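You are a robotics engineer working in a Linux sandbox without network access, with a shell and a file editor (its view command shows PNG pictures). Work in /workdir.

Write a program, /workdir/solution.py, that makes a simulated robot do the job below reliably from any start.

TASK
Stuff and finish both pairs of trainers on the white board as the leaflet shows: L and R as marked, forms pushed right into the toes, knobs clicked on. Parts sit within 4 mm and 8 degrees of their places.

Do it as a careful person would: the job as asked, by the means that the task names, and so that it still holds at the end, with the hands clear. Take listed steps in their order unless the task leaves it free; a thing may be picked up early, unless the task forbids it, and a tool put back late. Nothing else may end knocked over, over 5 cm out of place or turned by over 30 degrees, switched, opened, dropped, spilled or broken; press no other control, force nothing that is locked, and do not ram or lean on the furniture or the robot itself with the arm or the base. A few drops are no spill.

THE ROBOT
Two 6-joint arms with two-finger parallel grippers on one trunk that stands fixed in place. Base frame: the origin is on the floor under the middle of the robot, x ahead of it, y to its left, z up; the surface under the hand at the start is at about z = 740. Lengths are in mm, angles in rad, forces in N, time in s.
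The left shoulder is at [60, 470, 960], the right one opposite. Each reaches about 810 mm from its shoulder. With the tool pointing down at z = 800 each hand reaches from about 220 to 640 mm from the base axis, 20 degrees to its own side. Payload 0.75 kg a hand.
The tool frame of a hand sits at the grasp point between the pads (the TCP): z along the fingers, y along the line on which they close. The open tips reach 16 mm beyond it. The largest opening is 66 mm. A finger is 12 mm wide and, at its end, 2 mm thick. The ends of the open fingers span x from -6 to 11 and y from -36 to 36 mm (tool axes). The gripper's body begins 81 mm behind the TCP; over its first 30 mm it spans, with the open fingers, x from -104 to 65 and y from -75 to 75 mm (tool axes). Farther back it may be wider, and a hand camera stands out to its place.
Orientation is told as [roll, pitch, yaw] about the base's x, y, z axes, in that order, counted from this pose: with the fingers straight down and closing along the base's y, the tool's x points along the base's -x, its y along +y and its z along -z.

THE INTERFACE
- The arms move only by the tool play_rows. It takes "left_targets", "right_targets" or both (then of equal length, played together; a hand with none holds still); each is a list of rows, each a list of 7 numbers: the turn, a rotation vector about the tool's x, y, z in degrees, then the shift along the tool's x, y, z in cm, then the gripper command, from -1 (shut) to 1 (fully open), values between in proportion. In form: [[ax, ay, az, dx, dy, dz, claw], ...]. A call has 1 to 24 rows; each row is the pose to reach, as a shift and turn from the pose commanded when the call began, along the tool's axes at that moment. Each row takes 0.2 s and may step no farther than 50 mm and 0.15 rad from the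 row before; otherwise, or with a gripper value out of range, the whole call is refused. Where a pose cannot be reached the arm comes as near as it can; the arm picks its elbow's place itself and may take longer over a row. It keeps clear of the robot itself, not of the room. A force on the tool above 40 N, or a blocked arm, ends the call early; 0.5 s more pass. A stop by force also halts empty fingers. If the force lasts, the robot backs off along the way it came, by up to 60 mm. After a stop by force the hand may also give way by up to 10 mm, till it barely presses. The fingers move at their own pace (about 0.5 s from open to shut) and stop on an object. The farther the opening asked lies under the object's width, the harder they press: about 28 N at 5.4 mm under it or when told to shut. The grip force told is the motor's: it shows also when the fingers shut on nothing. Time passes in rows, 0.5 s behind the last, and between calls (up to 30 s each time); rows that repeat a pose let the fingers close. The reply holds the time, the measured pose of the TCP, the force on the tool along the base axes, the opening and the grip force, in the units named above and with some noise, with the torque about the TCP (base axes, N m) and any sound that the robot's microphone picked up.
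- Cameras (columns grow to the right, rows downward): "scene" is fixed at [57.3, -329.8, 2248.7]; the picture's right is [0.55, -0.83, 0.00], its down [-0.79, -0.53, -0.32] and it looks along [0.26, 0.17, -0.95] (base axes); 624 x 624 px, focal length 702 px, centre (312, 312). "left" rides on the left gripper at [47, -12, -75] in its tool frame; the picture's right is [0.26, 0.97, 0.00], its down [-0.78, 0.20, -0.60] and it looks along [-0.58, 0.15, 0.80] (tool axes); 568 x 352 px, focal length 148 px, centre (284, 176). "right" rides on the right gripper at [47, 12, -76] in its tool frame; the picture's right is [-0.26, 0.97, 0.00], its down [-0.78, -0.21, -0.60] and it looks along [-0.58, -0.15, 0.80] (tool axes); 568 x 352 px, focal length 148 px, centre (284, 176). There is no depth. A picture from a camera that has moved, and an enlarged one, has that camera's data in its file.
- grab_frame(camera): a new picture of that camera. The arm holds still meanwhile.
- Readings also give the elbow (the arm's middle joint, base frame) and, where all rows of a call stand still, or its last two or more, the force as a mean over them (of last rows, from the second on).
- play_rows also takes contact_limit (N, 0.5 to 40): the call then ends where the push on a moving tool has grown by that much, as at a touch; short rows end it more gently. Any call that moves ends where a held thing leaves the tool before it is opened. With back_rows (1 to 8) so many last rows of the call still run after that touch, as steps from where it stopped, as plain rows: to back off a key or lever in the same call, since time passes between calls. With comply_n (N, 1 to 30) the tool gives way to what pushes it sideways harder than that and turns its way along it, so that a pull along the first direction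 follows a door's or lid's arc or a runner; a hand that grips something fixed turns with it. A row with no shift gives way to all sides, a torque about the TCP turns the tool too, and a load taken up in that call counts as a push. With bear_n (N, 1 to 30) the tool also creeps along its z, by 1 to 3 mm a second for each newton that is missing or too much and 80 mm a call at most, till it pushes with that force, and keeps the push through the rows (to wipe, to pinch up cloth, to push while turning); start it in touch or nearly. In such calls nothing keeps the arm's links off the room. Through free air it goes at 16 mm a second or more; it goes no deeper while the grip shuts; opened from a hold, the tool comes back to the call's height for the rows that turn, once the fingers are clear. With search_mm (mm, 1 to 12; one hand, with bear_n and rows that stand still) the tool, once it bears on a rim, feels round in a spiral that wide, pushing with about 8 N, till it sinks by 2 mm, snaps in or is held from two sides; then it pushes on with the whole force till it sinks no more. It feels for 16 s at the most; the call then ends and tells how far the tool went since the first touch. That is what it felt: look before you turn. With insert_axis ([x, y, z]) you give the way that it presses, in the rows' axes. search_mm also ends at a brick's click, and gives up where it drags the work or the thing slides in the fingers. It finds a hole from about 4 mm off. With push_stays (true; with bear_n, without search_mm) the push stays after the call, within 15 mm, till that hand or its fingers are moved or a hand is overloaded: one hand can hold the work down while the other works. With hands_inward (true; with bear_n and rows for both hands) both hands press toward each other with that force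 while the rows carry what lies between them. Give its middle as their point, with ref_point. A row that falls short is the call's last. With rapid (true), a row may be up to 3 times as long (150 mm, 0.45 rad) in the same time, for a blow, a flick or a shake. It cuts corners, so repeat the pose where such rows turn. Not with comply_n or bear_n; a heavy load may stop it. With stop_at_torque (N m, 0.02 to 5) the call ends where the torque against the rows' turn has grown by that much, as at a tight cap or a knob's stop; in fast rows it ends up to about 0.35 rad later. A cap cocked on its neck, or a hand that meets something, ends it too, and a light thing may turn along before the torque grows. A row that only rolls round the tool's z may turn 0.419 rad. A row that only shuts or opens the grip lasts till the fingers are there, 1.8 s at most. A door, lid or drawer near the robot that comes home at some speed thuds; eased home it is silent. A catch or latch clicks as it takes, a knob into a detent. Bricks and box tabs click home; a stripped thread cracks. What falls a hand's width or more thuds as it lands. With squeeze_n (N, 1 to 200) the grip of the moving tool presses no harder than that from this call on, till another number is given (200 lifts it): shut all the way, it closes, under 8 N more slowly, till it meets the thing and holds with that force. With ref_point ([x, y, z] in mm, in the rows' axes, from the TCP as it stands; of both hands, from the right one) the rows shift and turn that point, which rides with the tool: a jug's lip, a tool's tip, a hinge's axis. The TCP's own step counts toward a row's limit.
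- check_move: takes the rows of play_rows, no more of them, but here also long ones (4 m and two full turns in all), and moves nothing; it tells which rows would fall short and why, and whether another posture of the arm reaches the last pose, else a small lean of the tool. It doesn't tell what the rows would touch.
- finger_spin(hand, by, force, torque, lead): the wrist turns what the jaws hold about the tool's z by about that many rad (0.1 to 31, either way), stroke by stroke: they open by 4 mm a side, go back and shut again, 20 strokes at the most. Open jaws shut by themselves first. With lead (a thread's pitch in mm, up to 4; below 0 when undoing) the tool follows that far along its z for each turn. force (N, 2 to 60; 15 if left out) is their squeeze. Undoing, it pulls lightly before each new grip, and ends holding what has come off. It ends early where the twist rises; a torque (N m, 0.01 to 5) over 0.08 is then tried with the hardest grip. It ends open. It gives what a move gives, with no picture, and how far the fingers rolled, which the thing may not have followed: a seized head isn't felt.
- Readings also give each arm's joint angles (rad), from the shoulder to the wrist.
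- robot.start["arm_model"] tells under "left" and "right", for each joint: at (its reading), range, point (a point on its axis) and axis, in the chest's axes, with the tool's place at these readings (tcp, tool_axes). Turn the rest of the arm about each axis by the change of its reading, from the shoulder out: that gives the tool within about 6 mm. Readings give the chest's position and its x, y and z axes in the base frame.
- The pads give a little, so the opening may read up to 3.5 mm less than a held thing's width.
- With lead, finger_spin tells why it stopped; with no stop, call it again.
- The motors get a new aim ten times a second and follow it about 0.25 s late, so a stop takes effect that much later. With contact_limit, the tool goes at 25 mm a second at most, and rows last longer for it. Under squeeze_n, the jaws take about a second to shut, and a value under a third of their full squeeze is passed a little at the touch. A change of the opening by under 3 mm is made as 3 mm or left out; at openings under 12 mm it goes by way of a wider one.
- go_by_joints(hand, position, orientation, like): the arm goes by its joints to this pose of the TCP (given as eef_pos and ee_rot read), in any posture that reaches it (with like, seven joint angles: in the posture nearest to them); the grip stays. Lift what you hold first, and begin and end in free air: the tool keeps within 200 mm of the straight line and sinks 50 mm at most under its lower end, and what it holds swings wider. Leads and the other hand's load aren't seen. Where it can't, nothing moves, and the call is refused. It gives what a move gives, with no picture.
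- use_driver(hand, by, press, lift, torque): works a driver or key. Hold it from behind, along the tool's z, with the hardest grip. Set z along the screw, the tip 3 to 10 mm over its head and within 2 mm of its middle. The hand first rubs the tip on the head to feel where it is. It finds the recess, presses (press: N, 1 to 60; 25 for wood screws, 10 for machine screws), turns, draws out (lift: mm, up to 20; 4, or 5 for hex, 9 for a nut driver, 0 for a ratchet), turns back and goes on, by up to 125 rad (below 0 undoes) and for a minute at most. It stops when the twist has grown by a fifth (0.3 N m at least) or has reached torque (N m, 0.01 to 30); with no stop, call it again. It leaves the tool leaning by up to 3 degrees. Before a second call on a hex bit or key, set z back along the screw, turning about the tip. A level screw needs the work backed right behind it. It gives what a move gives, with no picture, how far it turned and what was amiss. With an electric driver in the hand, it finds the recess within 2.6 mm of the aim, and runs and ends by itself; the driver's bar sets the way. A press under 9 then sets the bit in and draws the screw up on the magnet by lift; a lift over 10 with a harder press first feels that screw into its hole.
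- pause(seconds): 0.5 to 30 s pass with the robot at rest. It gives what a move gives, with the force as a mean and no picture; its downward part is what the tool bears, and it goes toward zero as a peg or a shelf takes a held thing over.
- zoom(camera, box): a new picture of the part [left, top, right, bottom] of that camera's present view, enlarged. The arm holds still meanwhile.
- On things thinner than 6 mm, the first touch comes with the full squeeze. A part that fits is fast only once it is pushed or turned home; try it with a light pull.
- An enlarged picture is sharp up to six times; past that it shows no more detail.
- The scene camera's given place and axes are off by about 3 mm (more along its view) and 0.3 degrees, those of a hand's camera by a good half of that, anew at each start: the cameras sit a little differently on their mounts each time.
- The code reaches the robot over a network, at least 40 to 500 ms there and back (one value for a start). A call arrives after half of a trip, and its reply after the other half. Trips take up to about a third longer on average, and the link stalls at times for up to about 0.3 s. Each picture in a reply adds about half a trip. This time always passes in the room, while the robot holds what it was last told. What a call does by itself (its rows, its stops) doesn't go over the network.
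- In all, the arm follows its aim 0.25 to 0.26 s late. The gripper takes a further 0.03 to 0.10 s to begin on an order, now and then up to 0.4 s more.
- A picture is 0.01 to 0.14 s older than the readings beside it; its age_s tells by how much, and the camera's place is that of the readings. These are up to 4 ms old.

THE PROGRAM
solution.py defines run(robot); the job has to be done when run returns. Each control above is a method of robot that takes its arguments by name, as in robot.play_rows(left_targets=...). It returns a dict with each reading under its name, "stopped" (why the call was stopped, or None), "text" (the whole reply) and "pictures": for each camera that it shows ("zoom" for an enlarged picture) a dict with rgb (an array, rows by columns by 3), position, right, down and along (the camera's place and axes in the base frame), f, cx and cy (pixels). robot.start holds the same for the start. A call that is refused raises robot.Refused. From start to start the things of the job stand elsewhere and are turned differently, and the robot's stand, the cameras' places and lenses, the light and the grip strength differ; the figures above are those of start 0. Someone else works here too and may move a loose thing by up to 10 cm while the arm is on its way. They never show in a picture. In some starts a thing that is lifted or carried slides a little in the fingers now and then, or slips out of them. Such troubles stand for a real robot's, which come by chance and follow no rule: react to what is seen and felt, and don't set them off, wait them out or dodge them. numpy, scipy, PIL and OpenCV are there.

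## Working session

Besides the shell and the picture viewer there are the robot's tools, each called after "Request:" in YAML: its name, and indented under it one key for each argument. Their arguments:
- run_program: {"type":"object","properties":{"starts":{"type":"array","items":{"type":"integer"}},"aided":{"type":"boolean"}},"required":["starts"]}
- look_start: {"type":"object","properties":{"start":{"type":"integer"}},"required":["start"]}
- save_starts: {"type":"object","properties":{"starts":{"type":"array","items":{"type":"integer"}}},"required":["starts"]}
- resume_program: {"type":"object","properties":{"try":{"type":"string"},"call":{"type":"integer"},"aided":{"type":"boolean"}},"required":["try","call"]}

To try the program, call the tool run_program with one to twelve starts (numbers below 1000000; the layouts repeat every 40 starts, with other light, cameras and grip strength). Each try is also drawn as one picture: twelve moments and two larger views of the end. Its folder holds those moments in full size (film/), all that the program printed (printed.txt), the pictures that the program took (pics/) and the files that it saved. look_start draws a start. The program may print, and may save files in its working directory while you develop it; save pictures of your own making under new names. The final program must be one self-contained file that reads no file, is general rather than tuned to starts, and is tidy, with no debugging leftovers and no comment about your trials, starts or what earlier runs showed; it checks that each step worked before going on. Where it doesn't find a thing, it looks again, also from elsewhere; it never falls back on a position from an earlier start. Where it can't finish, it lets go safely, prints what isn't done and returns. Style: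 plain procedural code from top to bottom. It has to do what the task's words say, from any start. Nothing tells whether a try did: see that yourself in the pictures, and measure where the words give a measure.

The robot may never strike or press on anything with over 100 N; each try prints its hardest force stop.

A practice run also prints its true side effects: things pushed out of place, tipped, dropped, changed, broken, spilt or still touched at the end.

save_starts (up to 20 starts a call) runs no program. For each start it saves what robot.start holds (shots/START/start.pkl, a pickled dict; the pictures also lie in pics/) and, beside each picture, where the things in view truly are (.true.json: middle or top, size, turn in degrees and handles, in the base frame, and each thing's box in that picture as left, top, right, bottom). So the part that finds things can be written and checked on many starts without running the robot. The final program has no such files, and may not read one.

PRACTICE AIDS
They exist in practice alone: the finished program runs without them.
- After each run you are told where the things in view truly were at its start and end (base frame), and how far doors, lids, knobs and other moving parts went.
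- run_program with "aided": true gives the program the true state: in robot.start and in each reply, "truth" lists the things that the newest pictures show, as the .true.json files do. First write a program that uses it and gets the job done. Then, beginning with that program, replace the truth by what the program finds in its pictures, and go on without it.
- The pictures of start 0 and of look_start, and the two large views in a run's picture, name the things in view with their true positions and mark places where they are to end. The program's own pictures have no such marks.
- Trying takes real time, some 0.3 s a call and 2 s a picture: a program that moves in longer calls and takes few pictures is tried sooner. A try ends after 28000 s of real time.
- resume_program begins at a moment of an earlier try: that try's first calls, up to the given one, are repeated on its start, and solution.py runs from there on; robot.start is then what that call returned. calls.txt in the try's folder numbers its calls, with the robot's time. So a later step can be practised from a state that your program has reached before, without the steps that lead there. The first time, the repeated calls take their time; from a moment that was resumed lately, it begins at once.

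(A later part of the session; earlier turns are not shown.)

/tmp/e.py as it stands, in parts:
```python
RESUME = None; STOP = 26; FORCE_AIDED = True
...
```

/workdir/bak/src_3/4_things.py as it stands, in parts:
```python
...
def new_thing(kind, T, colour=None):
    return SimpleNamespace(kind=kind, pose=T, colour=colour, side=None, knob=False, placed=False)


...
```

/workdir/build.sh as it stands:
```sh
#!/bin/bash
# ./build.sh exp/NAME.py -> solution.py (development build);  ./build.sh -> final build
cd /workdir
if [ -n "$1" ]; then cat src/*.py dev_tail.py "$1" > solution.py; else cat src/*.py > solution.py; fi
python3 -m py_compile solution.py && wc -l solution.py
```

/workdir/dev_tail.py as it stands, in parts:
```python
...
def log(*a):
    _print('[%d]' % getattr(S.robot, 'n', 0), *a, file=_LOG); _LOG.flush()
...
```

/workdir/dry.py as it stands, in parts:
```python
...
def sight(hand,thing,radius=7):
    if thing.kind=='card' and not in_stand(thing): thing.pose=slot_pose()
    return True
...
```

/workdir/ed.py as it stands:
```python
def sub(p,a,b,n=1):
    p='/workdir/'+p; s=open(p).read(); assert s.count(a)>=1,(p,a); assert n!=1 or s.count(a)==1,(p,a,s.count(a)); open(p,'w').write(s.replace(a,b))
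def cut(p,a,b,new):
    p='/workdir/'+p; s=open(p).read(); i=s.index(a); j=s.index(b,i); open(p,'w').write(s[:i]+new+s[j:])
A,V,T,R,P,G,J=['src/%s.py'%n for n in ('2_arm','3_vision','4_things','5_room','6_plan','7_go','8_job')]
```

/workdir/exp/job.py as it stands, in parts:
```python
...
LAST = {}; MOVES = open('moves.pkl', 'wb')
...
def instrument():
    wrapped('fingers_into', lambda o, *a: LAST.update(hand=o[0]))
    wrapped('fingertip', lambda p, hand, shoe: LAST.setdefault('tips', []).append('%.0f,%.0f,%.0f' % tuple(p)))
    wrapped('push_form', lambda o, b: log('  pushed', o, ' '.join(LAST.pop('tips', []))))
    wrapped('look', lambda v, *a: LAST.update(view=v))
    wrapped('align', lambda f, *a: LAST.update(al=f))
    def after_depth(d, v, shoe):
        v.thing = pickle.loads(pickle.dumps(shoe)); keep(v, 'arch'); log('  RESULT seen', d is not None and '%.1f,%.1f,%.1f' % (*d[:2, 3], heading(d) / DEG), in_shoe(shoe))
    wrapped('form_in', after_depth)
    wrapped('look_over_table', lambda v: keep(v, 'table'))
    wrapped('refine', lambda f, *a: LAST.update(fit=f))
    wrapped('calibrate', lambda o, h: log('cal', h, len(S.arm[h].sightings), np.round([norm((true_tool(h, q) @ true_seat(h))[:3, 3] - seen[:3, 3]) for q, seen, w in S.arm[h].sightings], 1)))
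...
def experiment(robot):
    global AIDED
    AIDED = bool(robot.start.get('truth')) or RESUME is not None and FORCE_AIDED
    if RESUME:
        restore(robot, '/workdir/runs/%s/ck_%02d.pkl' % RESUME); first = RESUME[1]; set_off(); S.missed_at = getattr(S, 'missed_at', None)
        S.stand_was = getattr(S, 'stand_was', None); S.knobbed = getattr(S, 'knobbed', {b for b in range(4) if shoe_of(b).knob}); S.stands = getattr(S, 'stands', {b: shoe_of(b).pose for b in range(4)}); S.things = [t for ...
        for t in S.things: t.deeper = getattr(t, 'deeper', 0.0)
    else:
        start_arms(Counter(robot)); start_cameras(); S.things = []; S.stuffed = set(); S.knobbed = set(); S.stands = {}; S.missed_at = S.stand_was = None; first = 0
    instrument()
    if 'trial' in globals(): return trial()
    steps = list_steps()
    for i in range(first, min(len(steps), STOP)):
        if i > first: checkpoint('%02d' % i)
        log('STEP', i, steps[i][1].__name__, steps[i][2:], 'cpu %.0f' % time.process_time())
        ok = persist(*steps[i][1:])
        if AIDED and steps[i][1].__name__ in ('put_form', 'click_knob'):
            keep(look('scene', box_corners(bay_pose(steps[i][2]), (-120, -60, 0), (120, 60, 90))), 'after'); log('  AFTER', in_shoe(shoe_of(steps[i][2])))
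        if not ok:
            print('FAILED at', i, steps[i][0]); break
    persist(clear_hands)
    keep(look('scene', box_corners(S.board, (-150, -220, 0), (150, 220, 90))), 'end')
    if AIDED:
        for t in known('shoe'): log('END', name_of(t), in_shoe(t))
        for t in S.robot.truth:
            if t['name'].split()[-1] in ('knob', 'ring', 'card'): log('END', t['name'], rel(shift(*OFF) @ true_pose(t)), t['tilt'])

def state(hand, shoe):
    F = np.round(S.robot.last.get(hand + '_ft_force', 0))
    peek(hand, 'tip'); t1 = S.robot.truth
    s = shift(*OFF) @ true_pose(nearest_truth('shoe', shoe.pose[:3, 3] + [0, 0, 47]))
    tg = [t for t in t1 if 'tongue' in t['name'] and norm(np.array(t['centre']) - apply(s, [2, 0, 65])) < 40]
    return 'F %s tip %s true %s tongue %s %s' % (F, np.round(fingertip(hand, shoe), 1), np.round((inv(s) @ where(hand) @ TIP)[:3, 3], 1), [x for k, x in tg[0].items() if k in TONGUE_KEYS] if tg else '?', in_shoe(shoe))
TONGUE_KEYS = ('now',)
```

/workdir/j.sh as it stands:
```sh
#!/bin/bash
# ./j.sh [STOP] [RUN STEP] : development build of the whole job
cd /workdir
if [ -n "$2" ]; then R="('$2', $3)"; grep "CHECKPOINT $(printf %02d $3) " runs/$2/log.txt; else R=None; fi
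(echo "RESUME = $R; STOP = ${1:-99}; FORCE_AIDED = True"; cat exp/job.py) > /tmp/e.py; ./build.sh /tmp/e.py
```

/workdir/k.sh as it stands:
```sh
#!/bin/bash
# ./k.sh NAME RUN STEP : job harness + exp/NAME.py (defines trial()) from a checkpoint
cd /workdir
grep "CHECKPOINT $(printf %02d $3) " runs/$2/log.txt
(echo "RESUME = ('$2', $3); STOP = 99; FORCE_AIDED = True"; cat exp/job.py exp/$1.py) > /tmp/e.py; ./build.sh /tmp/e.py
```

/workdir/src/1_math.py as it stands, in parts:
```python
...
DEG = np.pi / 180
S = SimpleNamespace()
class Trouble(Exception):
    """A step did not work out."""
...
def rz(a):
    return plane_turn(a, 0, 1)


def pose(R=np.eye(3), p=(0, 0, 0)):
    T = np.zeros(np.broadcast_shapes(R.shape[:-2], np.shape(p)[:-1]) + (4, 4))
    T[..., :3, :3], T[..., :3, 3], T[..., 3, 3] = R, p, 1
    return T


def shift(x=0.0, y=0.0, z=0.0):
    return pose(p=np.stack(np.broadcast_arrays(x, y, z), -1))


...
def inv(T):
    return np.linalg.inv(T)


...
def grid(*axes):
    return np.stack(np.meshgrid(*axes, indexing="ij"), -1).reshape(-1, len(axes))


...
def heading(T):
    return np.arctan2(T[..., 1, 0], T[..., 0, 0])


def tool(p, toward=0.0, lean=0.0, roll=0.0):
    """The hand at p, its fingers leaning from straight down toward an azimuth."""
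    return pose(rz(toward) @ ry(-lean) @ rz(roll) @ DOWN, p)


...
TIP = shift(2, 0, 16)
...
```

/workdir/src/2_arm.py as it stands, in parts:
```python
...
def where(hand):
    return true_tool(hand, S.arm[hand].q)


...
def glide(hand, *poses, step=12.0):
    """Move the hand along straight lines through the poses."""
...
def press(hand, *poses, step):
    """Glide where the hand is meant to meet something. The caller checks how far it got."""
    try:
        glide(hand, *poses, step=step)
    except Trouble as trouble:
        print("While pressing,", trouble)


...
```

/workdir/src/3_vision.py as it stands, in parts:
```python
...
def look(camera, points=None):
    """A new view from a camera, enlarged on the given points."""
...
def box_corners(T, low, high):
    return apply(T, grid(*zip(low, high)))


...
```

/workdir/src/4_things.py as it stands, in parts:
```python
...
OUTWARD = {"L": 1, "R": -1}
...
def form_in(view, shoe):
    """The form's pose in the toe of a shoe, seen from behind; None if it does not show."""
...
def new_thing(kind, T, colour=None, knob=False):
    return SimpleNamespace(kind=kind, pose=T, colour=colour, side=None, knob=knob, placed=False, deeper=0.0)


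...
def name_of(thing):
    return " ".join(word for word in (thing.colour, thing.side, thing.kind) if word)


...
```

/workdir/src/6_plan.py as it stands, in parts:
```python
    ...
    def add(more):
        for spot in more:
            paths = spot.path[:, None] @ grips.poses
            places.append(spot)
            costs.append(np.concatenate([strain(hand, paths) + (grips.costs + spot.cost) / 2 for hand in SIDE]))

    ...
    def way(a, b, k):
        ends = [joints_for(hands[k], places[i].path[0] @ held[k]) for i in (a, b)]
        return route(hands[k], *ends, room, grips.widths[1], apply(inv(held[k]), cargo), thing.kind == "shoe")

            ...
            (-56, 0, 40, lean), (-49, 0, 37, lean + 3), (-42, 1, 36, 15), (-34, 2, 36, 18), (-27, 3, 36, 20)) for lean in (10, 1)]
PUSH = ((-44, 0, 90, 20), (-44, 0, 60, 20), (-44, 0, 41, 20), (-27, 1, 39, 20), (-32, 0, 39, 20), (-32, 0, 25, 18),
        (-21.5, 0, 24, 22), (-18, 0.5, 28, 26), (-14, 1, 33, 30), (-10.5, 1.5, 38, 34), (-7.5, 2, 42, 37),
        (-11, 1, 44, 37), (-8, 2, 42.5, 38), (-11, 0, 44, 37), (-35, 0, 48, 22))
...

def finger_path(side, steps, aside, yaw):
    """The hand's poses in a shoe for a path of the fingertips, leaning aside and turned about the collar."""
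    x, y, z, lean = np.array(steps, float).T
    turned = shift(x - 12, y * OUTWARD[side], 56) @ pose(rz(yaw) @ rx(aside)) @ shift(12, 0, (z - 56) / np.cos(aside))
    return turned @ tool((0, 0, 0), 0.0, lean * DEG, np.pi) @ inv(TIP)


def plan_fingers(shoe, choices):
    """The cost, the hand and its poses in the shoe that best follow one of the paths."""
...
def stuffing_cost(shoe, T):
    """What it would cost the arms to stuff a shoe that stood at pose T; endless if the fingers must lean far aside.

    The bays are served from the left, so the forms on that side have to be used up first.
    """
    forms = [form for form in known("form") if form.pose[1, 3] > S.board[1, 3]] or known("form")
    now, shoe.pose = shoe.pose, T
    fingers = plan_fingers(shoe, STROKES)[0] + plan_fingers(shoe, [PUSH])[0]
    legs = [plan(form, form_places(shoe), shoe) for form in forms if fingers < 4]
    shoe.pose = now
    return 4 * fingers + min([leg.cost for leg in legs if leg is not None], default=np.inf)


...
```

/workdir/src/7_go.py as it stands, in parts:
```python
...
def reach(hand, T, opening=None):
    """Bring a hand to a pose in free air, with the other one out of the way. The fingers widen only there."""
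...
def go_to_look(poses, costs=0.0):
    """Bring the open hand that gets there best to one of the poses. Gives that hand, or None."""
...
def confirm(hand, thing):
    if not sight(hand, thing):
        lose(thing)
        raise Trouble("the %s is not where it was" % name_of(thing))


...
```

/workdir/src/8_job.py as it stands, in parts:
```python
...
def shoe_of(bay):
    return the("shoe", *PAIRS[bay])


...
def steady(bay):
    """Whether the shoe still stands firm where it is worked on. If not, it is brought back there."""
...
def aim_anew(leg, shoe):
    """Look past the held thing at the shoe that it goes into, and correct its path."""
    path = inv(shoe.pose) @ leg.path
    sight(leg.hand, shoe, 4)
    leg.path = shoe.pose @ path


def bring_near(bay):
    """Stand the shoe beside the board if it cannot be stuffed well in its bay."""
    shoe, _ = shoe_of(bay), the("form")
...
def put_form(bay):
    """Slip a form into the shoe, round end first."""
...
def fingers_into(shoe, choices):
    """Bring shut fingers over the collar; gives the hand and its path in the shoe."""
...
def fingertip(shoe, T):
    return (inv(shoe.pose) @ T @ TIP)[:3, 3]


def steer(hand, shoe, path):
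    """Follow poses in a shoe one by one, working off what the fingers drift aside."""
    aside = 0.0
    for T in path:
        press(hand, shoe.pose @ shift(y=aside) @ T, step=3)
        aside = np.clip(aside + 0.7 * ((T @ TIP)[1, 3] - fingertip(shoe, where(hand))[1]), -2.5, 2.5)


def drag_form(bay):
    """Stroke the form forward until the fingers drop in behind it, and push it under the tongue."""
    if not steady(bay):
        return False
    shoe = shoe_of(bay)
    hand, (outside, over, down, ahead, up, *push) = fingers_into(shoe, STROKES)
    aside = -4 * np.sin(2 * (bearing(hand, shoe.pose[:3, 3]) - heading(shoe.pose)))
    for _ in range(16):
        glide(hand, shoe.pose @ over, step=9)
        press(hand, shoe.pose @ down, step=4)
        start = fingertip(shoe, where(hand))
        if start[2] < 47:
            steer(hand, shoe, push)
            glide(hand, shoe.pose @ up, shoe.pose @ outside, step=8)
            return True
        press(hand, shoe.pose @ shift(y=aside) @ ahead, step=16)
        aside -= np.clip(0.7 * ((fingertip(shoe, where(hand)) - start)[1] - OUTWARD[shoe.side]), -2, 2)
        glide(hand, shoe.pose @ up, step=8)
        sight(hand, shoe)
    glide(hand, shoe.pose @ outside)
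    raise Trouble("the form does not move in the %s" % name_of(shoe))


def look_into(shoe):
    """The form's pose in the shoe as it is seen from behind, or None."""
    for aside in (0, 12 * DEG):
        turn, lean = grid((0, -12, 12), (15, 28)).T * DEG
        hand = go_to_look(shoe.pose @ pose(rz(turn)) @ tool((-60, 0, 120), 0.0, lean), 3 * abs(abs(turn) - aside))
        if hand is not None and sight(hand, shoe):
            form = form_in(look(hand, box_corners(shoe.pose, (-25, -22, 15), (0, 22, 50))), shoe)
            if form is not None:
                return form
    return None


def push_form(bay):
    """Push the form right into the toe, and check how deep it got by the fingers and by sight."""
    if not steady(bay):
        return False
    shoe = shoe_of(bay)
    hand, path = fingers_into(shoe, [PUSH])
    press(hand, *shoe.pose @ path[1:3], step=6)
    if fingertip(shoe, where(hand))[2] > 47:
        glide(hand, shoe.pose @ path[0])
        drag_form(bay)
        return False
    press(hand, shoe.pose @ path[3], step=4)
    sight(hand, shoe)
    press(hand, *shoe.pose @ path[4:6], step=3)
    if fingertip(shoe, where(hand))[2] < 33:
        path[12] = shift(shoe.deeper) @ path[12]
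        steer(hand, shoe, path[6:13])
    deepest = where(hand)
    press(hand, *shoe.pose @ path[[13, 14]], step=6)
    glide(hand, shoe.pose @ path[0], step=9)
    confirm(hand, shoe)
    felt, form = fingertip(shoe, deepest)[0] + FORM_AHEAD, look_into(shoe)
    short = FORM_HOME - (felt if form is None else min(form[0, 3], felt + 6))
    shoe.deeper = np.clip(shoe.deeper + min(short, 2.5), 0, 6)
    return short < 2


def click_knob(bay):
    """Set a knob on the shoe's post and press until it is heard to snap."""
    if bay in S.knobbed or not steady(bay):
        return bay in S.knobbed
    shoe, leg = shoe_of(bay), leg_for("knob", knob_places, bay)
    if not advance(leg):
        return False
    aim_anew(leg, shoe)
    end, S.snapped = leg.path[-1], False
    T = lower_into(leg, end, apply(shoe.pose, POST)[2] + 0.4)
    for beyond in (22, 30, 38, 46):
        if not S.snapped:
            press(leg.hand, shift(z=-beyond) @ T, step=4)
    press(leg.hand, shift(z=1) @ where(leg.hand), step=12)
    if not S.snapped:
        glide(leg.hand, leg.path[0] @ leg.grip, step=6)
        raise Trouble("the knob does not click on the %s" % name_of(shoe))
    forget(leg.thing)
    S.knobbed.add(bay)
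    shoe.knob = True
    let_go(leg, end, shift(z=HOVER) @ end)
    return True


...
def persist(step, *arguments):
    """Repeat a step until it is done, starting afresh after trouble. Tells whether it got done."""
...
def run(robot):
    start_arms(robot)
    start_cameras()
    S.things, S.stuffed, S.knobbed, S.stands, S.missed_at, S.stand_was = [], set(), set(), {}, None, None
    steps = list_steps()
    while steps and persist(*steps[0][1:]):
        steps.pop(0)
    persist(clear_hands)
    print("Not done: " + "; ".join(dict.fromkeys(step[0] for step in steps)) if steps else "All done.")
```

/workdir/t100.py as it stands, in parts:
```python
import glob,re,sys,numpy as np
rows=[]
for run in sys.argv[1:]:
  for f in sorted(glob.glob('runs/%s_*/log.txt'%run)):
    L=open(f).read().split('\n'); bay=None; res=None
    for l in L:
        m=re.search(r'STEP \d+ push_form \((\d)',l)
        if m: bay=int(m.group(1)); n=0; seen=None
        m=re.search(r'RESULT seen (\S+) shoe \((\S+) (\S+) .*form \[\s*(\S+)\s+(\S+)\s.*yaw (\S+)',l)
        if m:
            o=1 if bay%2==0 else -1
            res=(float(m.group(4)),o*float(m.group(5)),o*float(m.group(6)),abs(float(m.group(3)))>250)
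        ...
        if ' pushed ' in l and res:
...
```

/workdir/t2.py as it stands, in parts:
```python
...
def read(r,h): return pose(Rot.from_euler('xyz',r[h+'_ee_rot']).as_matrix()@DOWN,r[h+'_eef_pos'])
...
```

```bash
cd /workdir && cat > /tmp/p.py <<'E'
exec(open('/workdir/ed.py').read())
sub(J,'''    path = inv(shoe.pose) @ leg.path
    sight(leg.hand, shoe, 4)
    leg.path = shoe.pose @ path
''','''    path = inv(shoe.pose) @ leg.path
    if not sight(leg.hand, shoe, 4):
        reach(leg.hand, shoe.pose @ shift(-80, 0, 25) @ path[0] @ leg.grip)
        confirm(leg.hand, shoe)
        reach(leg.hand, shoe.pose @ path[0] @ leg.grip)
    leg.path = shoe.pose @ path
''')
sub(J,'''    if not steady(bay):
        return False
    shoe = shoe_of(bay)
    hand, (outside, over''','''    if not (put_form(bay) and steady(bay)):
        return False
    shoe = shoe_of(bay)
    hand, (outside, over''')
sub(J,'''        if start[2] < 47:
            steer(hand, shoe, push)
''','''        if start[2] < 47 and bay not in S.felt:
            glide(hand, shoe.pose @ outside)
            return check_form(bay)
        S.felt.add(bay)
        if start[2] < 47:
            steer(hand, shoe, push)
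''')
cut(J,'def look_into(shoe):','def push_form(bay):','')
sub(J,'def drag_form(bay):','''def look_into(shoe):
    """The form's pose in the shoe as it is seen from behind, or None."""
    for aside in (0, 12 * DEG):
        turn, lean = grid((0, -12, 12), (15, 28)).T * DEG
        hand = go_to_look(shoe.pose @ pose(rz(turn)) @ tool((-60, 0, 120), 0.0, lean), 3 * abs(abs(turn) - aside))
        if hand is not None and sight(hand, shoe):
            form = form_in(look(hand, box_corners(shoe.pose, (-25, -22, 15), (0, 22, 50))), shoe)
            if form is not None:
                return form
    return None


def check_form(bay):
    """Look for a form that the fingers do not feel. If it is not in the shoe, another one has to go in."""
    if look_into(shoe_of(bay)) is None:
        S.stuffed.discard(bay)
        raise Trouble("no form is in the %s" % name_of(shoe_of(bay)))
    S.felt.add(bay)
    return False


def drag_form(bay):''')
cut(J,'def push_form(bay):','def click_knob(bay):','''def push_form(bay):
    """Push the form into the toe and look at it. The first push stops short, and the next is aimed by what is seen."""
    if not steady(bay):
        return False
    shoe = shoe_of(bay)
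    meet, depth, drift = S.pushes.get(bay, FIRST_PUSH)
    hand, path = fingers_into(shoe, [push_steps(meet, depth, drift)])
    press(hand, *shoe.pose @ path[1:3], step=6)
    if fingertip(shoe, where(hand))[2] > 47:
        glide(hand, shoe.pose @ path[0])
        drag_form(bay)
        return False
    press(hand, shoe.pose @ path[3], step=4)
    sight(hand, shoe)
    press(hand, *shoe.pose @ path[4:6], step=3)
    if fingertip(shoe, where(hand))[2] < 33:
        steer(hand, shoe, path[6:13])
    deepest = where(hand)
    press(hand, *shoe.pose @ path[13:], step=6)
    glide(hand, shoe.pose @ path[0], step=9)
    confirm(hand, shoe)
    felt, form = fingertip(shoe, deepest)[0] + FORM_AHEAD, look_into(shoe)
    x = felt if form is None else min(form[0, 3], felt + 6)
    drift = 2 if form is None else np.clip(OUTWARD[shoe.side] * (33 * heading(form) - 1.9 * form[1, 3]), -4, 5)
    depth = min(depth + np.clip(FORM_HOME - x, 0, 4.5), -4)
    S.pushes[bay] = np.clip(x - FORM_AHEAD, -18, depth - 2), depth, drift
    return x > FORM_HOME - 1.5


''')
sub(J,'''    S.things, S.stuffed, S.knobbed, S.stands, S.missed_at, S.stand_was = [], set(), set(), {}, None, None
''','''    S.things, S.missed_at, S.stand_was = [], None, None
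    S.stuffed, S.felt, S.knobbed, S.stands, S.pushes = set(), set(), set(), {}, {}
''')
sub(T,', placed=False, deeper=0.0)',', placed=False)')
cut(P,'PUSH = ((-44, 0, 90','def finger_path(','''TONGUE_ARC = np.array([(-21.5, 24, 22), (-18, 28, 26), (-14, 33, 30), (-10.5, 38, 34), (-7.5, 42, 37), (-3, 43, 38)])
FIRST_PUSH, FULL_PUSH = (-18, -12, 2), (-18, -7.5, 2)
FORM_HOME, FORM_AHEAD = 45.6, 55.0


def push_steps(meet, depth, drift):
    """The push that meets the form at x = meet, goes on to x = depth and bears aside by drift on the way."""
    x = np.interp(range(5), (0, 2, 4), (-21.5, meet, depth))
    z, lean = (np.interp(x, TONGUE_ARC[:, 0], column) for column in TONGUE_ARC.T[1:])
    arc = np.c_[x, drift * np.array([-0.3, -0.3, -0.3, 0.2, 0.7]), z, lean]
    eased = arc[-1] + (-3.5, -0.4 * drift, 2, 0)
    return [(-44, 0, 90, 20), (-44, 0, 60, 20), (-44, 0, 41, 20), (-27, 1, 39, 20), (-32, 0, 39, 20), (-32, 0, 25, 18),
            *arc, eased, arc[-1] + (-0.5, 0, 0.5, 1), eased, (-35, 0, 48, 22)]


''')
sub(P,'plan_fingers(shoe, [PUSH])[0]','plan_fingers(shoe, [push_steps(*FULL_PUSH)])[0]')
s=open('/workdir/exp/job.py').read()
s=s.replace("        for t in S.things: t.deeper = getattr(t, 'deeper', 0.0)\n","        S.felt = getattr(S, 'felt', set(S.stuffed)); S.pushes = getattr(S, 'pushes', {})\n")
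s=s.replace("S.stands = {}; S.missed_at","S.stands = {}; S.felt = set(); S.pushes = {}; S.missed_at")
s=s.replace("log('  pushed', o, ' '.join(LAST.pop('tips', []))))","log('  pushed', o, ' '.join(LAST.pop('tips', [])), 'next', np.round(S.pushes.get(b, 0), 1)))")
open('/workdir/exp/job.py','w').write(s)
E
cat ed.py; python3 /tmp/p.py; grep -n "deeper\|S.knobbed\|PUSH" dry.py src/* | head -20; grep -n "def push_form" -B3 src/8_job.py; grep -n CHECKPOINT runs/069_start98/log.txt | sed -n 6,26p | tr '\n' ' '
```

```text
def sub(p,a,b,n=1):
    p='/workdir/'+p; s=open(p).read(); assert s.count(a)>=1,(p,a); assert n!=1 or s.count(a)==1,(p,a,s.count(a)); open(p,'w').write(s.replace(a,b))
def cut(p,a,b,new):
    p='/workdir/'+p; s=open(p).read(); i=s.index(a); j=s.index(b,i); open(p,'w').write(s[:i]+new+s[j:])
A,V,T,R,P,G,J=['src/%s.py'%n for n in ('2_arm','3_vision','4_things','5_room','6_plan','7_go','8_job')]
dry.py:24:    S.knobbed,S.stands=set(),{}; S.stuffed,S.missed_at,S.stand_was,S.robot=set(),None,None,SimpleNamespace(Refused=KeyError)
src/4_things.py:132:    fitted = {"form": len(S.stuffed), "knob": len(S.knobbed)}.get(kind, 0)
src/4_things.py:358:        if lacking("shoe") and (S.knobbed or not knob):
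src/6_plan.py:250:FIRST_PUSH, FULL_PUSH = (-18, -12, 2), (-18, -7.5, 2)
src/6_plan.py:289:    fingers = plan_fingers(shoe, STROKES)[0] + plan_fingers(shoe, [push_steps(*FULL_PUSH)])[0]
src/8_job.py:203:    meet, depth, drift = S.pushes.get(bay, FIRST_PUSH)
src/8_job.py:229:    if bay in S.knobbed or not steady(bay):
src/8_job.py:230:        return bay in S.knobbed
src/8_job.py:245:    S.knobbed.add(bay)
src/8_job.py:381:    S.stuffed, S.felt, S.knobbed, S.stands, S.pushes = set(), set(), set(), {}, {}
195-    raise Trouble("the form does not move in the %s" % name_of(shoe))
196-
197-
198:def push_form(bay):
70:[298] CHECKPOINT 06 call 298 clock 492.1 90:[298] CHECKPOINT 07 call 298 clock 492.1 102:[339] CHECKPOINT 08 call 339 clock 582.2 116:[396] CHECKPOINT 09 call 396 clock 663.6 125:[417] CHECKPOINT 10 call 417 clock 697.8 132:[435] CHECKPOINT 11 call 435 clock 722.0 157:[455] CHECKPOINT 12 call 455 clock 756.0 165:[471] CHECKPOINT 13 call 471 clock 785.4 178:[523] CHECKPOINT 14 call 523 clock 860.9 196:[569] CHECKPOINT 15 call 569 clock 940.3 207:[607] CHECKPOINT 16 call 607 clock 995.1 227:[607] CHECKPOINT 17 call 607 clock 995.1 235:[630] CHECKPOINT 18 call 630 clock 1052.4 246:[672] CHECKPOINT 19 call 672 clock 1114.5 255:[693] CHECKPOINT 20 call 693 clock 1149.8 262:[717] CHECKPOINT 21 call 717 clock 1180.3 287:[734] CHECKPOINT 22 call 734 clock 1211.1 295:[750] CHECKPOINT 23 call 750 clock 1238.2 308:[802] CHECKPOINT 24 call 802 clock 1313.7 317:[823] CHECKPOINT 25 call 823 clock 1348.5 
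```

```bash
cd /workdir && sed -i 's/S.knobbed,S.stands=set(),{}/S.knobbed,S.stands,S.felt,S.pushes=set(),{},set(),{}/' dry.py && ./j.sh 10 069_start98 7
```

```text
[298] CHECKPOINT 07 call 298 clock 492.1
2268 solution.py
```

Request:
resume_program:
  try: "069_start98"
  call: 298
  aided: true

```text
start 98: the program ran to its end; ended at 727 s after 132 calls; force stops 0; side effects: none; picture: runs/070_start98/film.png
truly, at the start (base frame, mm): small black trainer middle [605.0, -330.0, 787.0], turned -85.0 degrees; small shoe form middle [409.0, 402.0, 756.0], turned -6.0 degrees; small black trainer middle [617.0, 422.0, 787.0], turned 173.0 degrees; small shoe form middle [423.0, 249.0, 756.0], turned 176.0 degrees; small orange trainer middle [587.0, 236.0, 787.0], turned -97.0 degrees; small shoe form middle [409.0, -315.0, 756.0], turned 0.0 degrees; small orange trainer middle [602.0, -488.0, 787.0], turned 73.0 degrees; small shoe form middle [406.0, -453.0, 756.0], turned 49.0 degrees; black size ring middle [378.0, -123.0, 747.0], turned -177.0 degrees; orange size ring middle [434.0, -84.0, 747.0], turned -72.0 degrees; yellow lot card middle [426.0, -186.0, 782.0], turned -3.0 degrees; lacing knob middle [424.0, 149.0, 746.0], turned -121.0 degrees; lacing knob middle [442.0, 39.0, 746.0], turned -110.0 degrees; lacing knob middle [382.0, 77.0, 746.0], turned 136.0 degrees; lacing knob middle [388.0, 16.0, 746.0], turned -34.0 degrees; card stand middle [426.0, -186.0, 749.0], turned -3.0 degrees
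truly, at the end (base frame, mm): small black trainer middle [595.0, 112.0, 795.0], turned -89.0 degrees; small shoe form middle [643.0, 112.0, 783.0], turned -91.0 degrees; small black trainer middle [590.0, 15.0, 795.0], turned -90.0 degrees; small shoe form middle [423.0, 249.0, 756.0], turned 176.0 degrees; small orange trainer middle [590.0, -86.0, 795.0], turned -90.0 degrees; small shoe form middle [409.0, -315.0, 756.0], turned 0.0 degrees; small orange trainer middle [590.0, -186.0, 795.0], turned -90.0 degrees; small shoe form middle [406.0, -453.0, 756.0], turned 49.0 degrees; black size ring middle [378.0, -123.0, 747.0], turned -177.0 degrees; orange size ring middle [434.0, -84.0, 747.0], turned -72.0 degrees; yellow lot card middle [426.0, -186.0, 782.0], turned -3.0 degrees; lacing knob middle [424.0, 149.0, 746.0], turned -121.0 degrees; lacing knob middle [442.0, 39.0, 746.0], turned -110.0 degrees; lacing knob middle [382.0, 77.0, 746.0], turned 136.0 degrees; lacing knob middle [388.0, 16.0, 746.0], turned -34.0 degrees
truly, parts that move: small orange left trainer tongue turns from -40 (shut) to 75 (open) degrees: 0 at the start, 0 to 7.6 on the way, 0.4 at the end; small black left trainer tongue turns from -40 (shut) to 75 (open) degrees: 0 at the start, -0.2 to 53.8 on the way, 2.5 at the end; small black right trainer tongue turns from -40 (shut) to 75 (open) degrees: 0 at the start, 0 to 0.4 on the way, 0.4 at the end; small orange right trainer tongue turns from -40 (shut) to 75 (open) degrees: 0 at the start, 0 to 2.4 on the way, 0.9 at the end
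```

```bash
cd /workdir && grep -v "fingers\|CHECK\|END" runs/070_start98/log.txt | cut -c1-230
```

```text
[298] STEP 7 put_form (0,) cpu 1
[298]  leg form cost 7.5 left 6 to (-185.0 450.0 0.0 @-120.0) REGRIP
[302]   sight form True 38/64 (-177.9 437.4 -0.0 @83.7) moved [-0.2  0. ] truth-me [-0.4  0.   0. ] yaw 0.4 tilt 0/0
[312]   held width 55.0 q [ 0.19  0.27  2.12 -0.04  0.74 -1.93] truth-me [ 0.6  0.5 -0.1] yaw -0.7 tilt 1/0
[317]   let go dp [-0.1 -0.9  0.4] dr [-0.1 -0.2  0.4] 55.0
[319]  leg form cost 4.3 left 4 to (-12.1 151.7 81.0 @0.3) 
[321]   sight form True 25/31 (-184.7 448.1 0.0 @-119.4) moved [ 0.2 -1.9] truth-me [-0.6  1.3 -0. ] yaw -0.5 tilt 0/0
[328]   held width 55.4 q [ 0.69  0.84  0.84 -0.13  1.34  0.67] truth-me [ 0.5  0.3 -0.6] yaw -0.1 tilt 45/45
[329]   sight black L shoe False 8/36 (2.9 151.8 8.0 @0.3) moved [0. 0.] truth-me [ 0.1 -0.2  0. ] yaw -0.3 tilt 0/0
[331]   sight black L shoe True 31/39 (3.2 151.2 8.0 @0.3) moved [ 0.3 -0.5] truth-me [-0.2  0.3  0. ] yaw -0.3 tilt 0/0
[335]   let go dp [-1.8 -1.5 -1.5] dr [-0.   0.3  0.2] 55.4
[338]   AFTER shoe (4.0 151.6 8.0 @1.1) tilt 0 form [-39.  -1.  35.] yaw -2 tilt 0
[338] STEP 8 drag_form (0,) cpu 12
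[341]   sight black L shoe True 80/97 (3.7 151.1 8.0 @0.8) moved [ 0.5 -0.2] truth-me [0.3 0.5 0. ] yaw 0.3 tilt 0/0
[346]   sight black L shoe True 72/82 (4.3 150.9 8.0 @0.7) moved [ 0.6 -0.1] truth-me [-0.3  0.7 -0. ] yaw 0.3 tilt 0/0
[351]   sight black L shoe True 79/87 (4.2 150.8 8.0 @0.8) moved [-0.1 -0.1] truth-me [0.8 0.7 0. ] yaw 0.3 tilt 0/0
[356]   sight black L shoe True 69/85 (5.1 150.4 8.0 @1.0) moved [ 0.9 -0.5] truth-me [-0.1  0.2 -0. ] yaw 0.0 tilt 0/0
[361]   sight black L shoe True 70/81 (8.3 149.4 8.0 @1.9) moved [ 3.2 -1. ] truth-me [0.7 0.2 0. ] yaw 0.2 tilt 0/0
[366]   sight black L shoe True 70/82 (8.7 149.3 8.0 @1.8) moved [ 0.4 -0.1] truth-me [ 0.3  0.3 -0. ] yaw 0.2 tilt 0/0
[371]   sight black L shoe True 69/85 (9.0 148.8 8.0 @1.9) moved [ 0.3 -0.5] truth-me [-0.   0.8 -0. ] yaw 0.1 tilt 0/0
[376]   sight black L shoe True 71/82 (9.3 148.2 8.0 @2.0) moved [ 0.2 -0.6] truth-me [ 0.7  0.4 -0. ] yaw 0.1 tilt 0/0
[385]   dragged -57,-2,51 -32,4,47 -58,-3,51 -30,-1,47 -57,-2,51 -29,1,48 -60,-1,51 -32,-4,50 -58,-2,51 -29,-2,50 -58,-3,51 -33,-3,51 -61,-2,50 -33,-1,51 -60,-0,43 -57,-0,41 -50,-0,40 -44,2,35 -35,-0,37 -28,3,36 COLLAR shoe (9.0 1
[385] STEP 9 push_form (0,) cpu 13
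[387]   sight black L shoe True 96/111 (9.0 148.5 8.0 @2.3) moved [-0.3  0.3] truth-me [0.  0.1 0. ] yaw -0.2 tilt 0/0
[390]   sight black L shoe True 70/80 (9.2 148.4 8.0 @2.3) moved [ 0.2 -0.1] truth-me [-0.2  0.2  0. ] yaw -0.2 tilt 0/0
[401]   sight black L shoe True 82/111 (9.0 148.3 8.0 @2.4) moved [-0.2 -0.1] truth-me [-0.   0.3  0. ] yaw -0.3 tilt 0/0
[405]   sight black L shoe True 59/114 (10.2 148.6 8.0 @2.3) moved [1.1 0.3] truth-me [-1.2  0.   0. ] yaw -0.2 tilt 0/0
[406]   RESULT seen 39.3,-1.1,-1.9 shoe (9.0 148.6 8.0 @2.1) tilt 0 form [39.  -1.1 35. ] yaw -2 tilt 0
[406]   pushed False -44,0,41 -32,0,26 -23,-1,23 -20,-2,27 -19,-1,28 -17,1,31 -14,1,36 -16,1,39 -15,2,36 -15,2,36 next [-15.7  -7.5   1.1]
[409]   sight black L shoe True 87/108 (9.5 148.3 8.0 @2.3) moved [-0.7 -0.3] truth-me [-0.5  0.3  0. ] yaw -0.3 tilt 0/0
[412]   sight black L shoe True 70/81 (9.4 148.2 8.0 @2.4) moved [-0.1 -0.1] truth-me [-0.4  0.4  0. ] yaw -0.4 tilt 0/0
[423]   sight black L shoe True 84/114 (8.3 147.1 8.0 @1.2) moved [-1.1 -1.1] truth-me [-0.3  0.5  0. ] yaw -0.1 tilt 0/0
[427]   sight black L shoe True 65/114 (9.7 147.3 8.0 @1.3) moved [1.4 0.2] truth-me [-1.7  0.3  0. ] yaw -0.2 tilt 0/0
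[428]   RESULT seen 47.4,-1.2,-2.2 shoe (8.0 147.6 8.0 @1.1) tilt 0 form [48.  -1.5 35. ] yaw -2 tilt 0
[428]   pushed True -44,-0,40 -32,1,25 -23,1,22 -19,-2,28 -17,-1,31 -13,-1,36 -9,1,41 -11,2,43 -10,1,39 -9,2,39 next [-9.5 -7.5  1.1]
```

```bash
cd /workdir && cat > exp/f50.py <<'E'
def trial():
    bay = (RESUME[1] - 6) // 5
    def steer2(hand, shoe, path):
        aside = 0.0
        for T in path:
            press(hand, shoe.pose @ shift(y=aside) @ T, step=3)
            aside = np.clip(aside + 0.7 * ((T @ TIP)[1, 3] - fingertip(shoe, where(hand))[1]), -2.5, 2.5)
            log('   aim', (T @ TIP)[:3, 3].round(1), state(hand, shoe))
    globals()['steer'] = steer2
    persist(push_form, bay)
E
sed -i 's/np.round(fingertip(hand, shoe), 1)/np.round((inv(shoe.pose) @ where(hand) @ TIP)[:3, 3], 1)/' exp/job.py; ./k.sh f50 070_start98 9
```

```text
[385] CHECKPOINT 09 call 385 clock 647.0
2278 solution.py
```

Request:
resume_program:
  try: "070_start98"
  call: 385
  aided: true

```text
start 98: the program ran to its end; ended at 726 s after 57 calls; force stops 0; side effects: none; picture: runs/071_start98/film.png
truly, at the start (base frame, mm): small black trainer middle [605.0, -330.0, 787.0], turned -85.0 degrees; small shoe form middle [409.0, 402.0, 756.0], turned -6.0 degrees; small black trainer middle [617.0, 422.0, 787.0], turned 173.0 degrees; small shoe form middle [423.0, 249.0, 756.0], turned 176.0 degrees; small orange trainer middle [587.0, 236.0, 787.0], turned -97.0 degrees; small shoe form middle [409.0, -315.0, 756.0], turned 0.0 degrees; small orange trainer middle [602.0, -488.0, 787.0], turned 73.0 degrees; small shoe form middle [406.0, -453.0, 756.0], turned 49.0 degrees; black size ring middle [378.0, -123.0, 747.0], turned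 -177.0 degrees; orange size ring middle [434.0, -84.0, 747.0], turned -72.0 degrees; yellow lot card middle [426.0, -186.0, 782.0], turned -3.0 degrees; lacing knob middle [424.0, 149.0, 746.0], turned -121.0 degrees; lacing knob middle [442.0, 39.0, 746.0], turned -110.0 degrees; lacing knob middle [382.0, 77.0, 746.0], turned 136.0 degrees; lacing knob middle [388.0, 16.0, 746.0], turned -34.0 degrees; card stand middle [426.0, -186.0, 749.0], turned -3.0 degrees
truly, at the end (base frame, mm): small black trainer middle [597.0, 113.0, 795.0], turned -89.0 degrees; small shoe form middle [644.0, 114.0, 783.0], turned -91.0 degrees; small black trainer middle [590.0, 15.0, 795.0], turned -90.0 degrees; small shoe form middle [423.0, 249.0, 756.0], turned 176.0 degrees; small orange trainer middle [590.0, -86.0, 795.0], turned -90.0 degrees; small shoe form middle [409.0, -315.0, 756.0], turned 0.0 degrees; small orange trainer middle [590.0, -186.0, 795.0], turned -90.0 degrees; small shoe form middle [406.0, -453.0, 756.0], turned 49.0 degrees; black size ring middle [378.0, -123.0, 747.0], turned -177.0 degrees; orange size ring middle [434.0, -84.0, 747.0], turned -72.0 degrees; yellow lot card middle [426.0, -186.0, 782.0], turned -3.0 degrees; lacing knob middle [424.0, 149.0, 746.0], turned -121.0 degrees; lacing knob middle [442.0, 39.0, 746.0], turned -110.0 degrees; lacing knob middle [382.0, 77.0, 746.0], turned 136.0 degrees; lacing knob middle [388.0, 16.0, 746.0], turned -34.0 degrees; small black left trainer tongue middle [599.0, 113.0, 813.0], turned to 2.5 degrees (shut -40.0, open 75.0)
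truly, parts that move: small orange right trainer tongue turns from -40 (shut) to 75 (open) degrees: 0.9 at the start, 0.9 to 0.9 on the way, 0.9 at the end; small black left trainer tongue turns from -40 (shut) to 75 (open) degrees: 0 at the start, -0.2 to 53.8 on the way, 2.5 at the end
```

```bash
cd /workdir && grep -v "fingers\|CHECK\|END\|sight" runs/071_start98/log.txt | cut -c1-230
```

```text
[393]    aim [-21.5  -0.6  24. ] F [ 8. -6. -5.] tip [-22.9  -1.3  26.8] true [-23.1  -1.6  26.8] tongue [0.6] shoe (9.0 148.6 8.0 @2.1) tilt 0 form [31.  -1.8 35. ] yaw 0 tilt 0
[395]    aim [-19.8  -0.6  26. ] F [ 21. -18.  -6.] tip [-19.7  -1.1  26.3] true [-19.9  -1.4  26.3] tongue [0.6] shoe (9.0 148.6 8.0 @2.1) tilt 0 form [33.  -1.9 35. ] yaw 0 tilt 0
[397]    aim [-18.   -0.6  28. ] F [ 20. -17.  -6.] tip [-18.5  -0.4  27.8] true [-18.6  -0.7  27.8] tongue [0.6] shoe (9.0 148.6 8.0 @2.1) tilt 0 form [34.  -1.9 35. ] yaw 0 tilt 0
[399]    aim [-15.    0.4  31.8] F [ 19. -17.  -6.] tip [-16.6   0.8  30.8] true [-16.8   0.5  30.8] tongue [1.7] shoe (9.0 148.6 8.0 @2.1) tilt 0 form [36. -1. 35.] yaw -1 tilt 0
[401]    aim [-12.    1.4  35.9] F [ 15. -15.  -6.] tip [-13.9   0.5  35.3] true [-15.    0.2  36.3] tongue [4.9] shoe (10.0 148.6 7.0 @2.1) tilt 0 form [37. -1. 37.] yaw -1 tilt 2
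[403]    aim [-15.5   0.6  37.9] F [ 15. -14.  -7.] tip [-15.9   0.3  38.2] true [-16.1  -0.1  38.2] tongue [3.8] shoe (9.0 148.6 8.0 @2.1) tilt 0 form [38. -1. 35.] yaw -1 tilt 0
[405]    aim [-12.5   1.4  36.4] F [ 15. -15.  -4.] tip [-13.7  -0.3  38.6] true [-14.9  -0.6  39.6] tongue [3.9] shoe (10.0 148.6 7.0 @2.1) tilt 1 form [39.  -2.1 35. ] yaw -1 tilt 1
[413]   RESULT seen 39.5,-1.1,-1.1 shoe (10.0 148.6 8.0 @2.1) tilt 0 form [39.  -2.1 35. ] yaw -1 tilt 0
[413]   pushed False -44,0,41 -32,1,25 -23,-1,27 -20,-1,26 -18,-0,28 -17,1,31 -14,0,35 -16,0,38 -14,-0,39 -15,-0,39 next [-15.5  -7.5   1.5]
[422]    aim [-21.5  -0.4  24. ] F [ 4. -4.  5.] tip [-21.5  -0.3  23.4] true [-21.6  -0.8  23.4] tongue [2.5] shoe (10.0 148.6 8.0 @2.1) tilt 0 form [39.  -2.1 35. ] yaw -1 tilt 0
[424]    aim [-18.5  -0.4  27.4] F [ 21. -18.  -7.] tip [-19.4  -0.8  27.8] true [-19.4  -1.6  27.8] tongue [2.0] shoe (10.0 148.6 8.0 @1.1) tilt 0 form [39.  -1.4 35. ] yaw -1 tilt 0
[426]    aim [-15.5  -0.4  31.1] F [ 19. -18.  -6.] tip [-16.7  -0.9  30.6] true [-16.8  -1.7  30.6] tongue [4.0] shoe (10.0 148.6 8.0 @1.1) tilt 0 form [39.  -1.4 35. ] yaw -1 tilt 0
[428]    aim [-11.5   0.3  36.6] F [ 14. -13.  -7.] tip [-12.6  -0.6  36.6] true [-12.7  -1.4  36.6] tongue [10.0] shoe (10.0 148.6 8.0 @1.1) tilt 0 form [41.  -1.4 35. ] yaw -1 tilt 0
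[430]    aim [-7.5  1.  42. ] F [ 11. -11.  -8.] tip [-8.3  0.6 41.4] true [-8.4 -0.1 41.4] tongue [15.2] shoe (10.0 148.6 8.0 @1.1) tilt 0 form [46.  -0.5 35. ] yaw -2 tilt 1
[432]    aim [-11.    0.4  44. ] F [ 15. -14.  -8.] tip [-10.8   1.7  43.6] true [-10.9   1.   43.6] tongue [13.0] shoe (10.0 148.6 8.0 @1.1) tilt 0 form [46.  -0.5 35. ] yaw -2 tilt 1
[434]    aim [-8.   1.  42.5] F [-4.  4.  4.] tip [-10.2   0.8  40.5] true [-10.3   0.1  40.5] tongue [9.9] shoe (10.0 148.6 8.0 @1.1) tilt 0 form [47.  -0.5 34. ] yaw -2 tilt 0
[442]   RESULT seen 48.0,-0.3,-1.9 shoe (10.0 148.6 8.0 @1.1) tilt 0 form [47.  -0.5 35. ] yaw -2 tilt 0
[442]   pushed True -44,-0,41 -32,0,25 -21,-0,23 -19,-1,28 -17,-1,31 -13,-1,37 -8,1,41 -11,2,44 -10,1,40 -10,1,40 next [-9.5 -7.5 -0.5]
```

```bash
cd /workdir && cat > /tmp/p.py <<'E'
exec(open('/workdir/ed.py').read())
sub(J,'''    """Follow poses in a shoe one by one, working off what the fingers drift aside."""
    aside = 0.0
''','''    """Follow poses in a shoe one by one, working off what the fingers drift aside. Gives the poses reached."""
    aside, reached = 0.0, []
''')
sub(J,'''        aside = np.clip(aside + 0.7 * ((T @ TIP)[1, 3] - fingertip(shoe, where(hand))[1]), -2.5, 2.5)
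''','''        reached.append(where(hand))
        aside = np.clip(aside + 0.7 * ((T @ TIP)[1, 3] - fingertip(shoe, reached[-1])[1]), -2.5, 2.5)
    return reached
''')
cut(J,'''    if fingertip(shoe, where(hand))[2] < 33:
''','def click_knob','''    reached = steer(hand, shoe, path[6:13]) if fingertip(shoe, where(hand))[2] < 33 else [where(hand)]
    press(hand, *shoe.pose @ path[13:], step=6)
    glide(hand, shoe.pose @ path[0], step=9)
    confirm(hand, shoe)
    deepest = max(fingertip(shoe, T)[0] for T in reached)
    felt, form = FORM_AHEAD + FORM_GAIN * deepest, look_into(shoe)
    short = FORM_HOME - (felt if form is None else min(form[0, 3], felt + 6))
    drift = 2 if form is None else np.clip(OUTWARD[shoe.side] * (33 * heading(form) - 1.9 * form[1, 3]), -4, 5)
    depth = np.clip(deepest + short / FORM_GAIN + 0.7, depth + 0.7, min(depth + 4.5, -4))
    S.pushes[bay] = np.clip(deepest - 0.5, -18, depth - 2), depth, drift
    return short < 1.4


''')
sub(P,'FORM_HOME, FORM_AHEAD = 45.6, 55.0','FORM_HOME, FORM_AHEAD, FORM_GAIN = 45.4, 57.3, 1.3')
sub(P,'(-18, -12, 2), (-18, -7.5, 2)','(-18, -11.5, 2), (-18, -7.5, 2)')
s=open('/workdir/exp/job.py').read()
s=s.replace("'%.0f,%.0f,%.0f' % tuple(p)","'%.1f,%.0f,%.0f' % tuple(p)")
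open('/workdir/exp/job.py','w').write(s)
E
python3 /tmp/p.py; ./j.sh
```

```text
2269 solution.py
```

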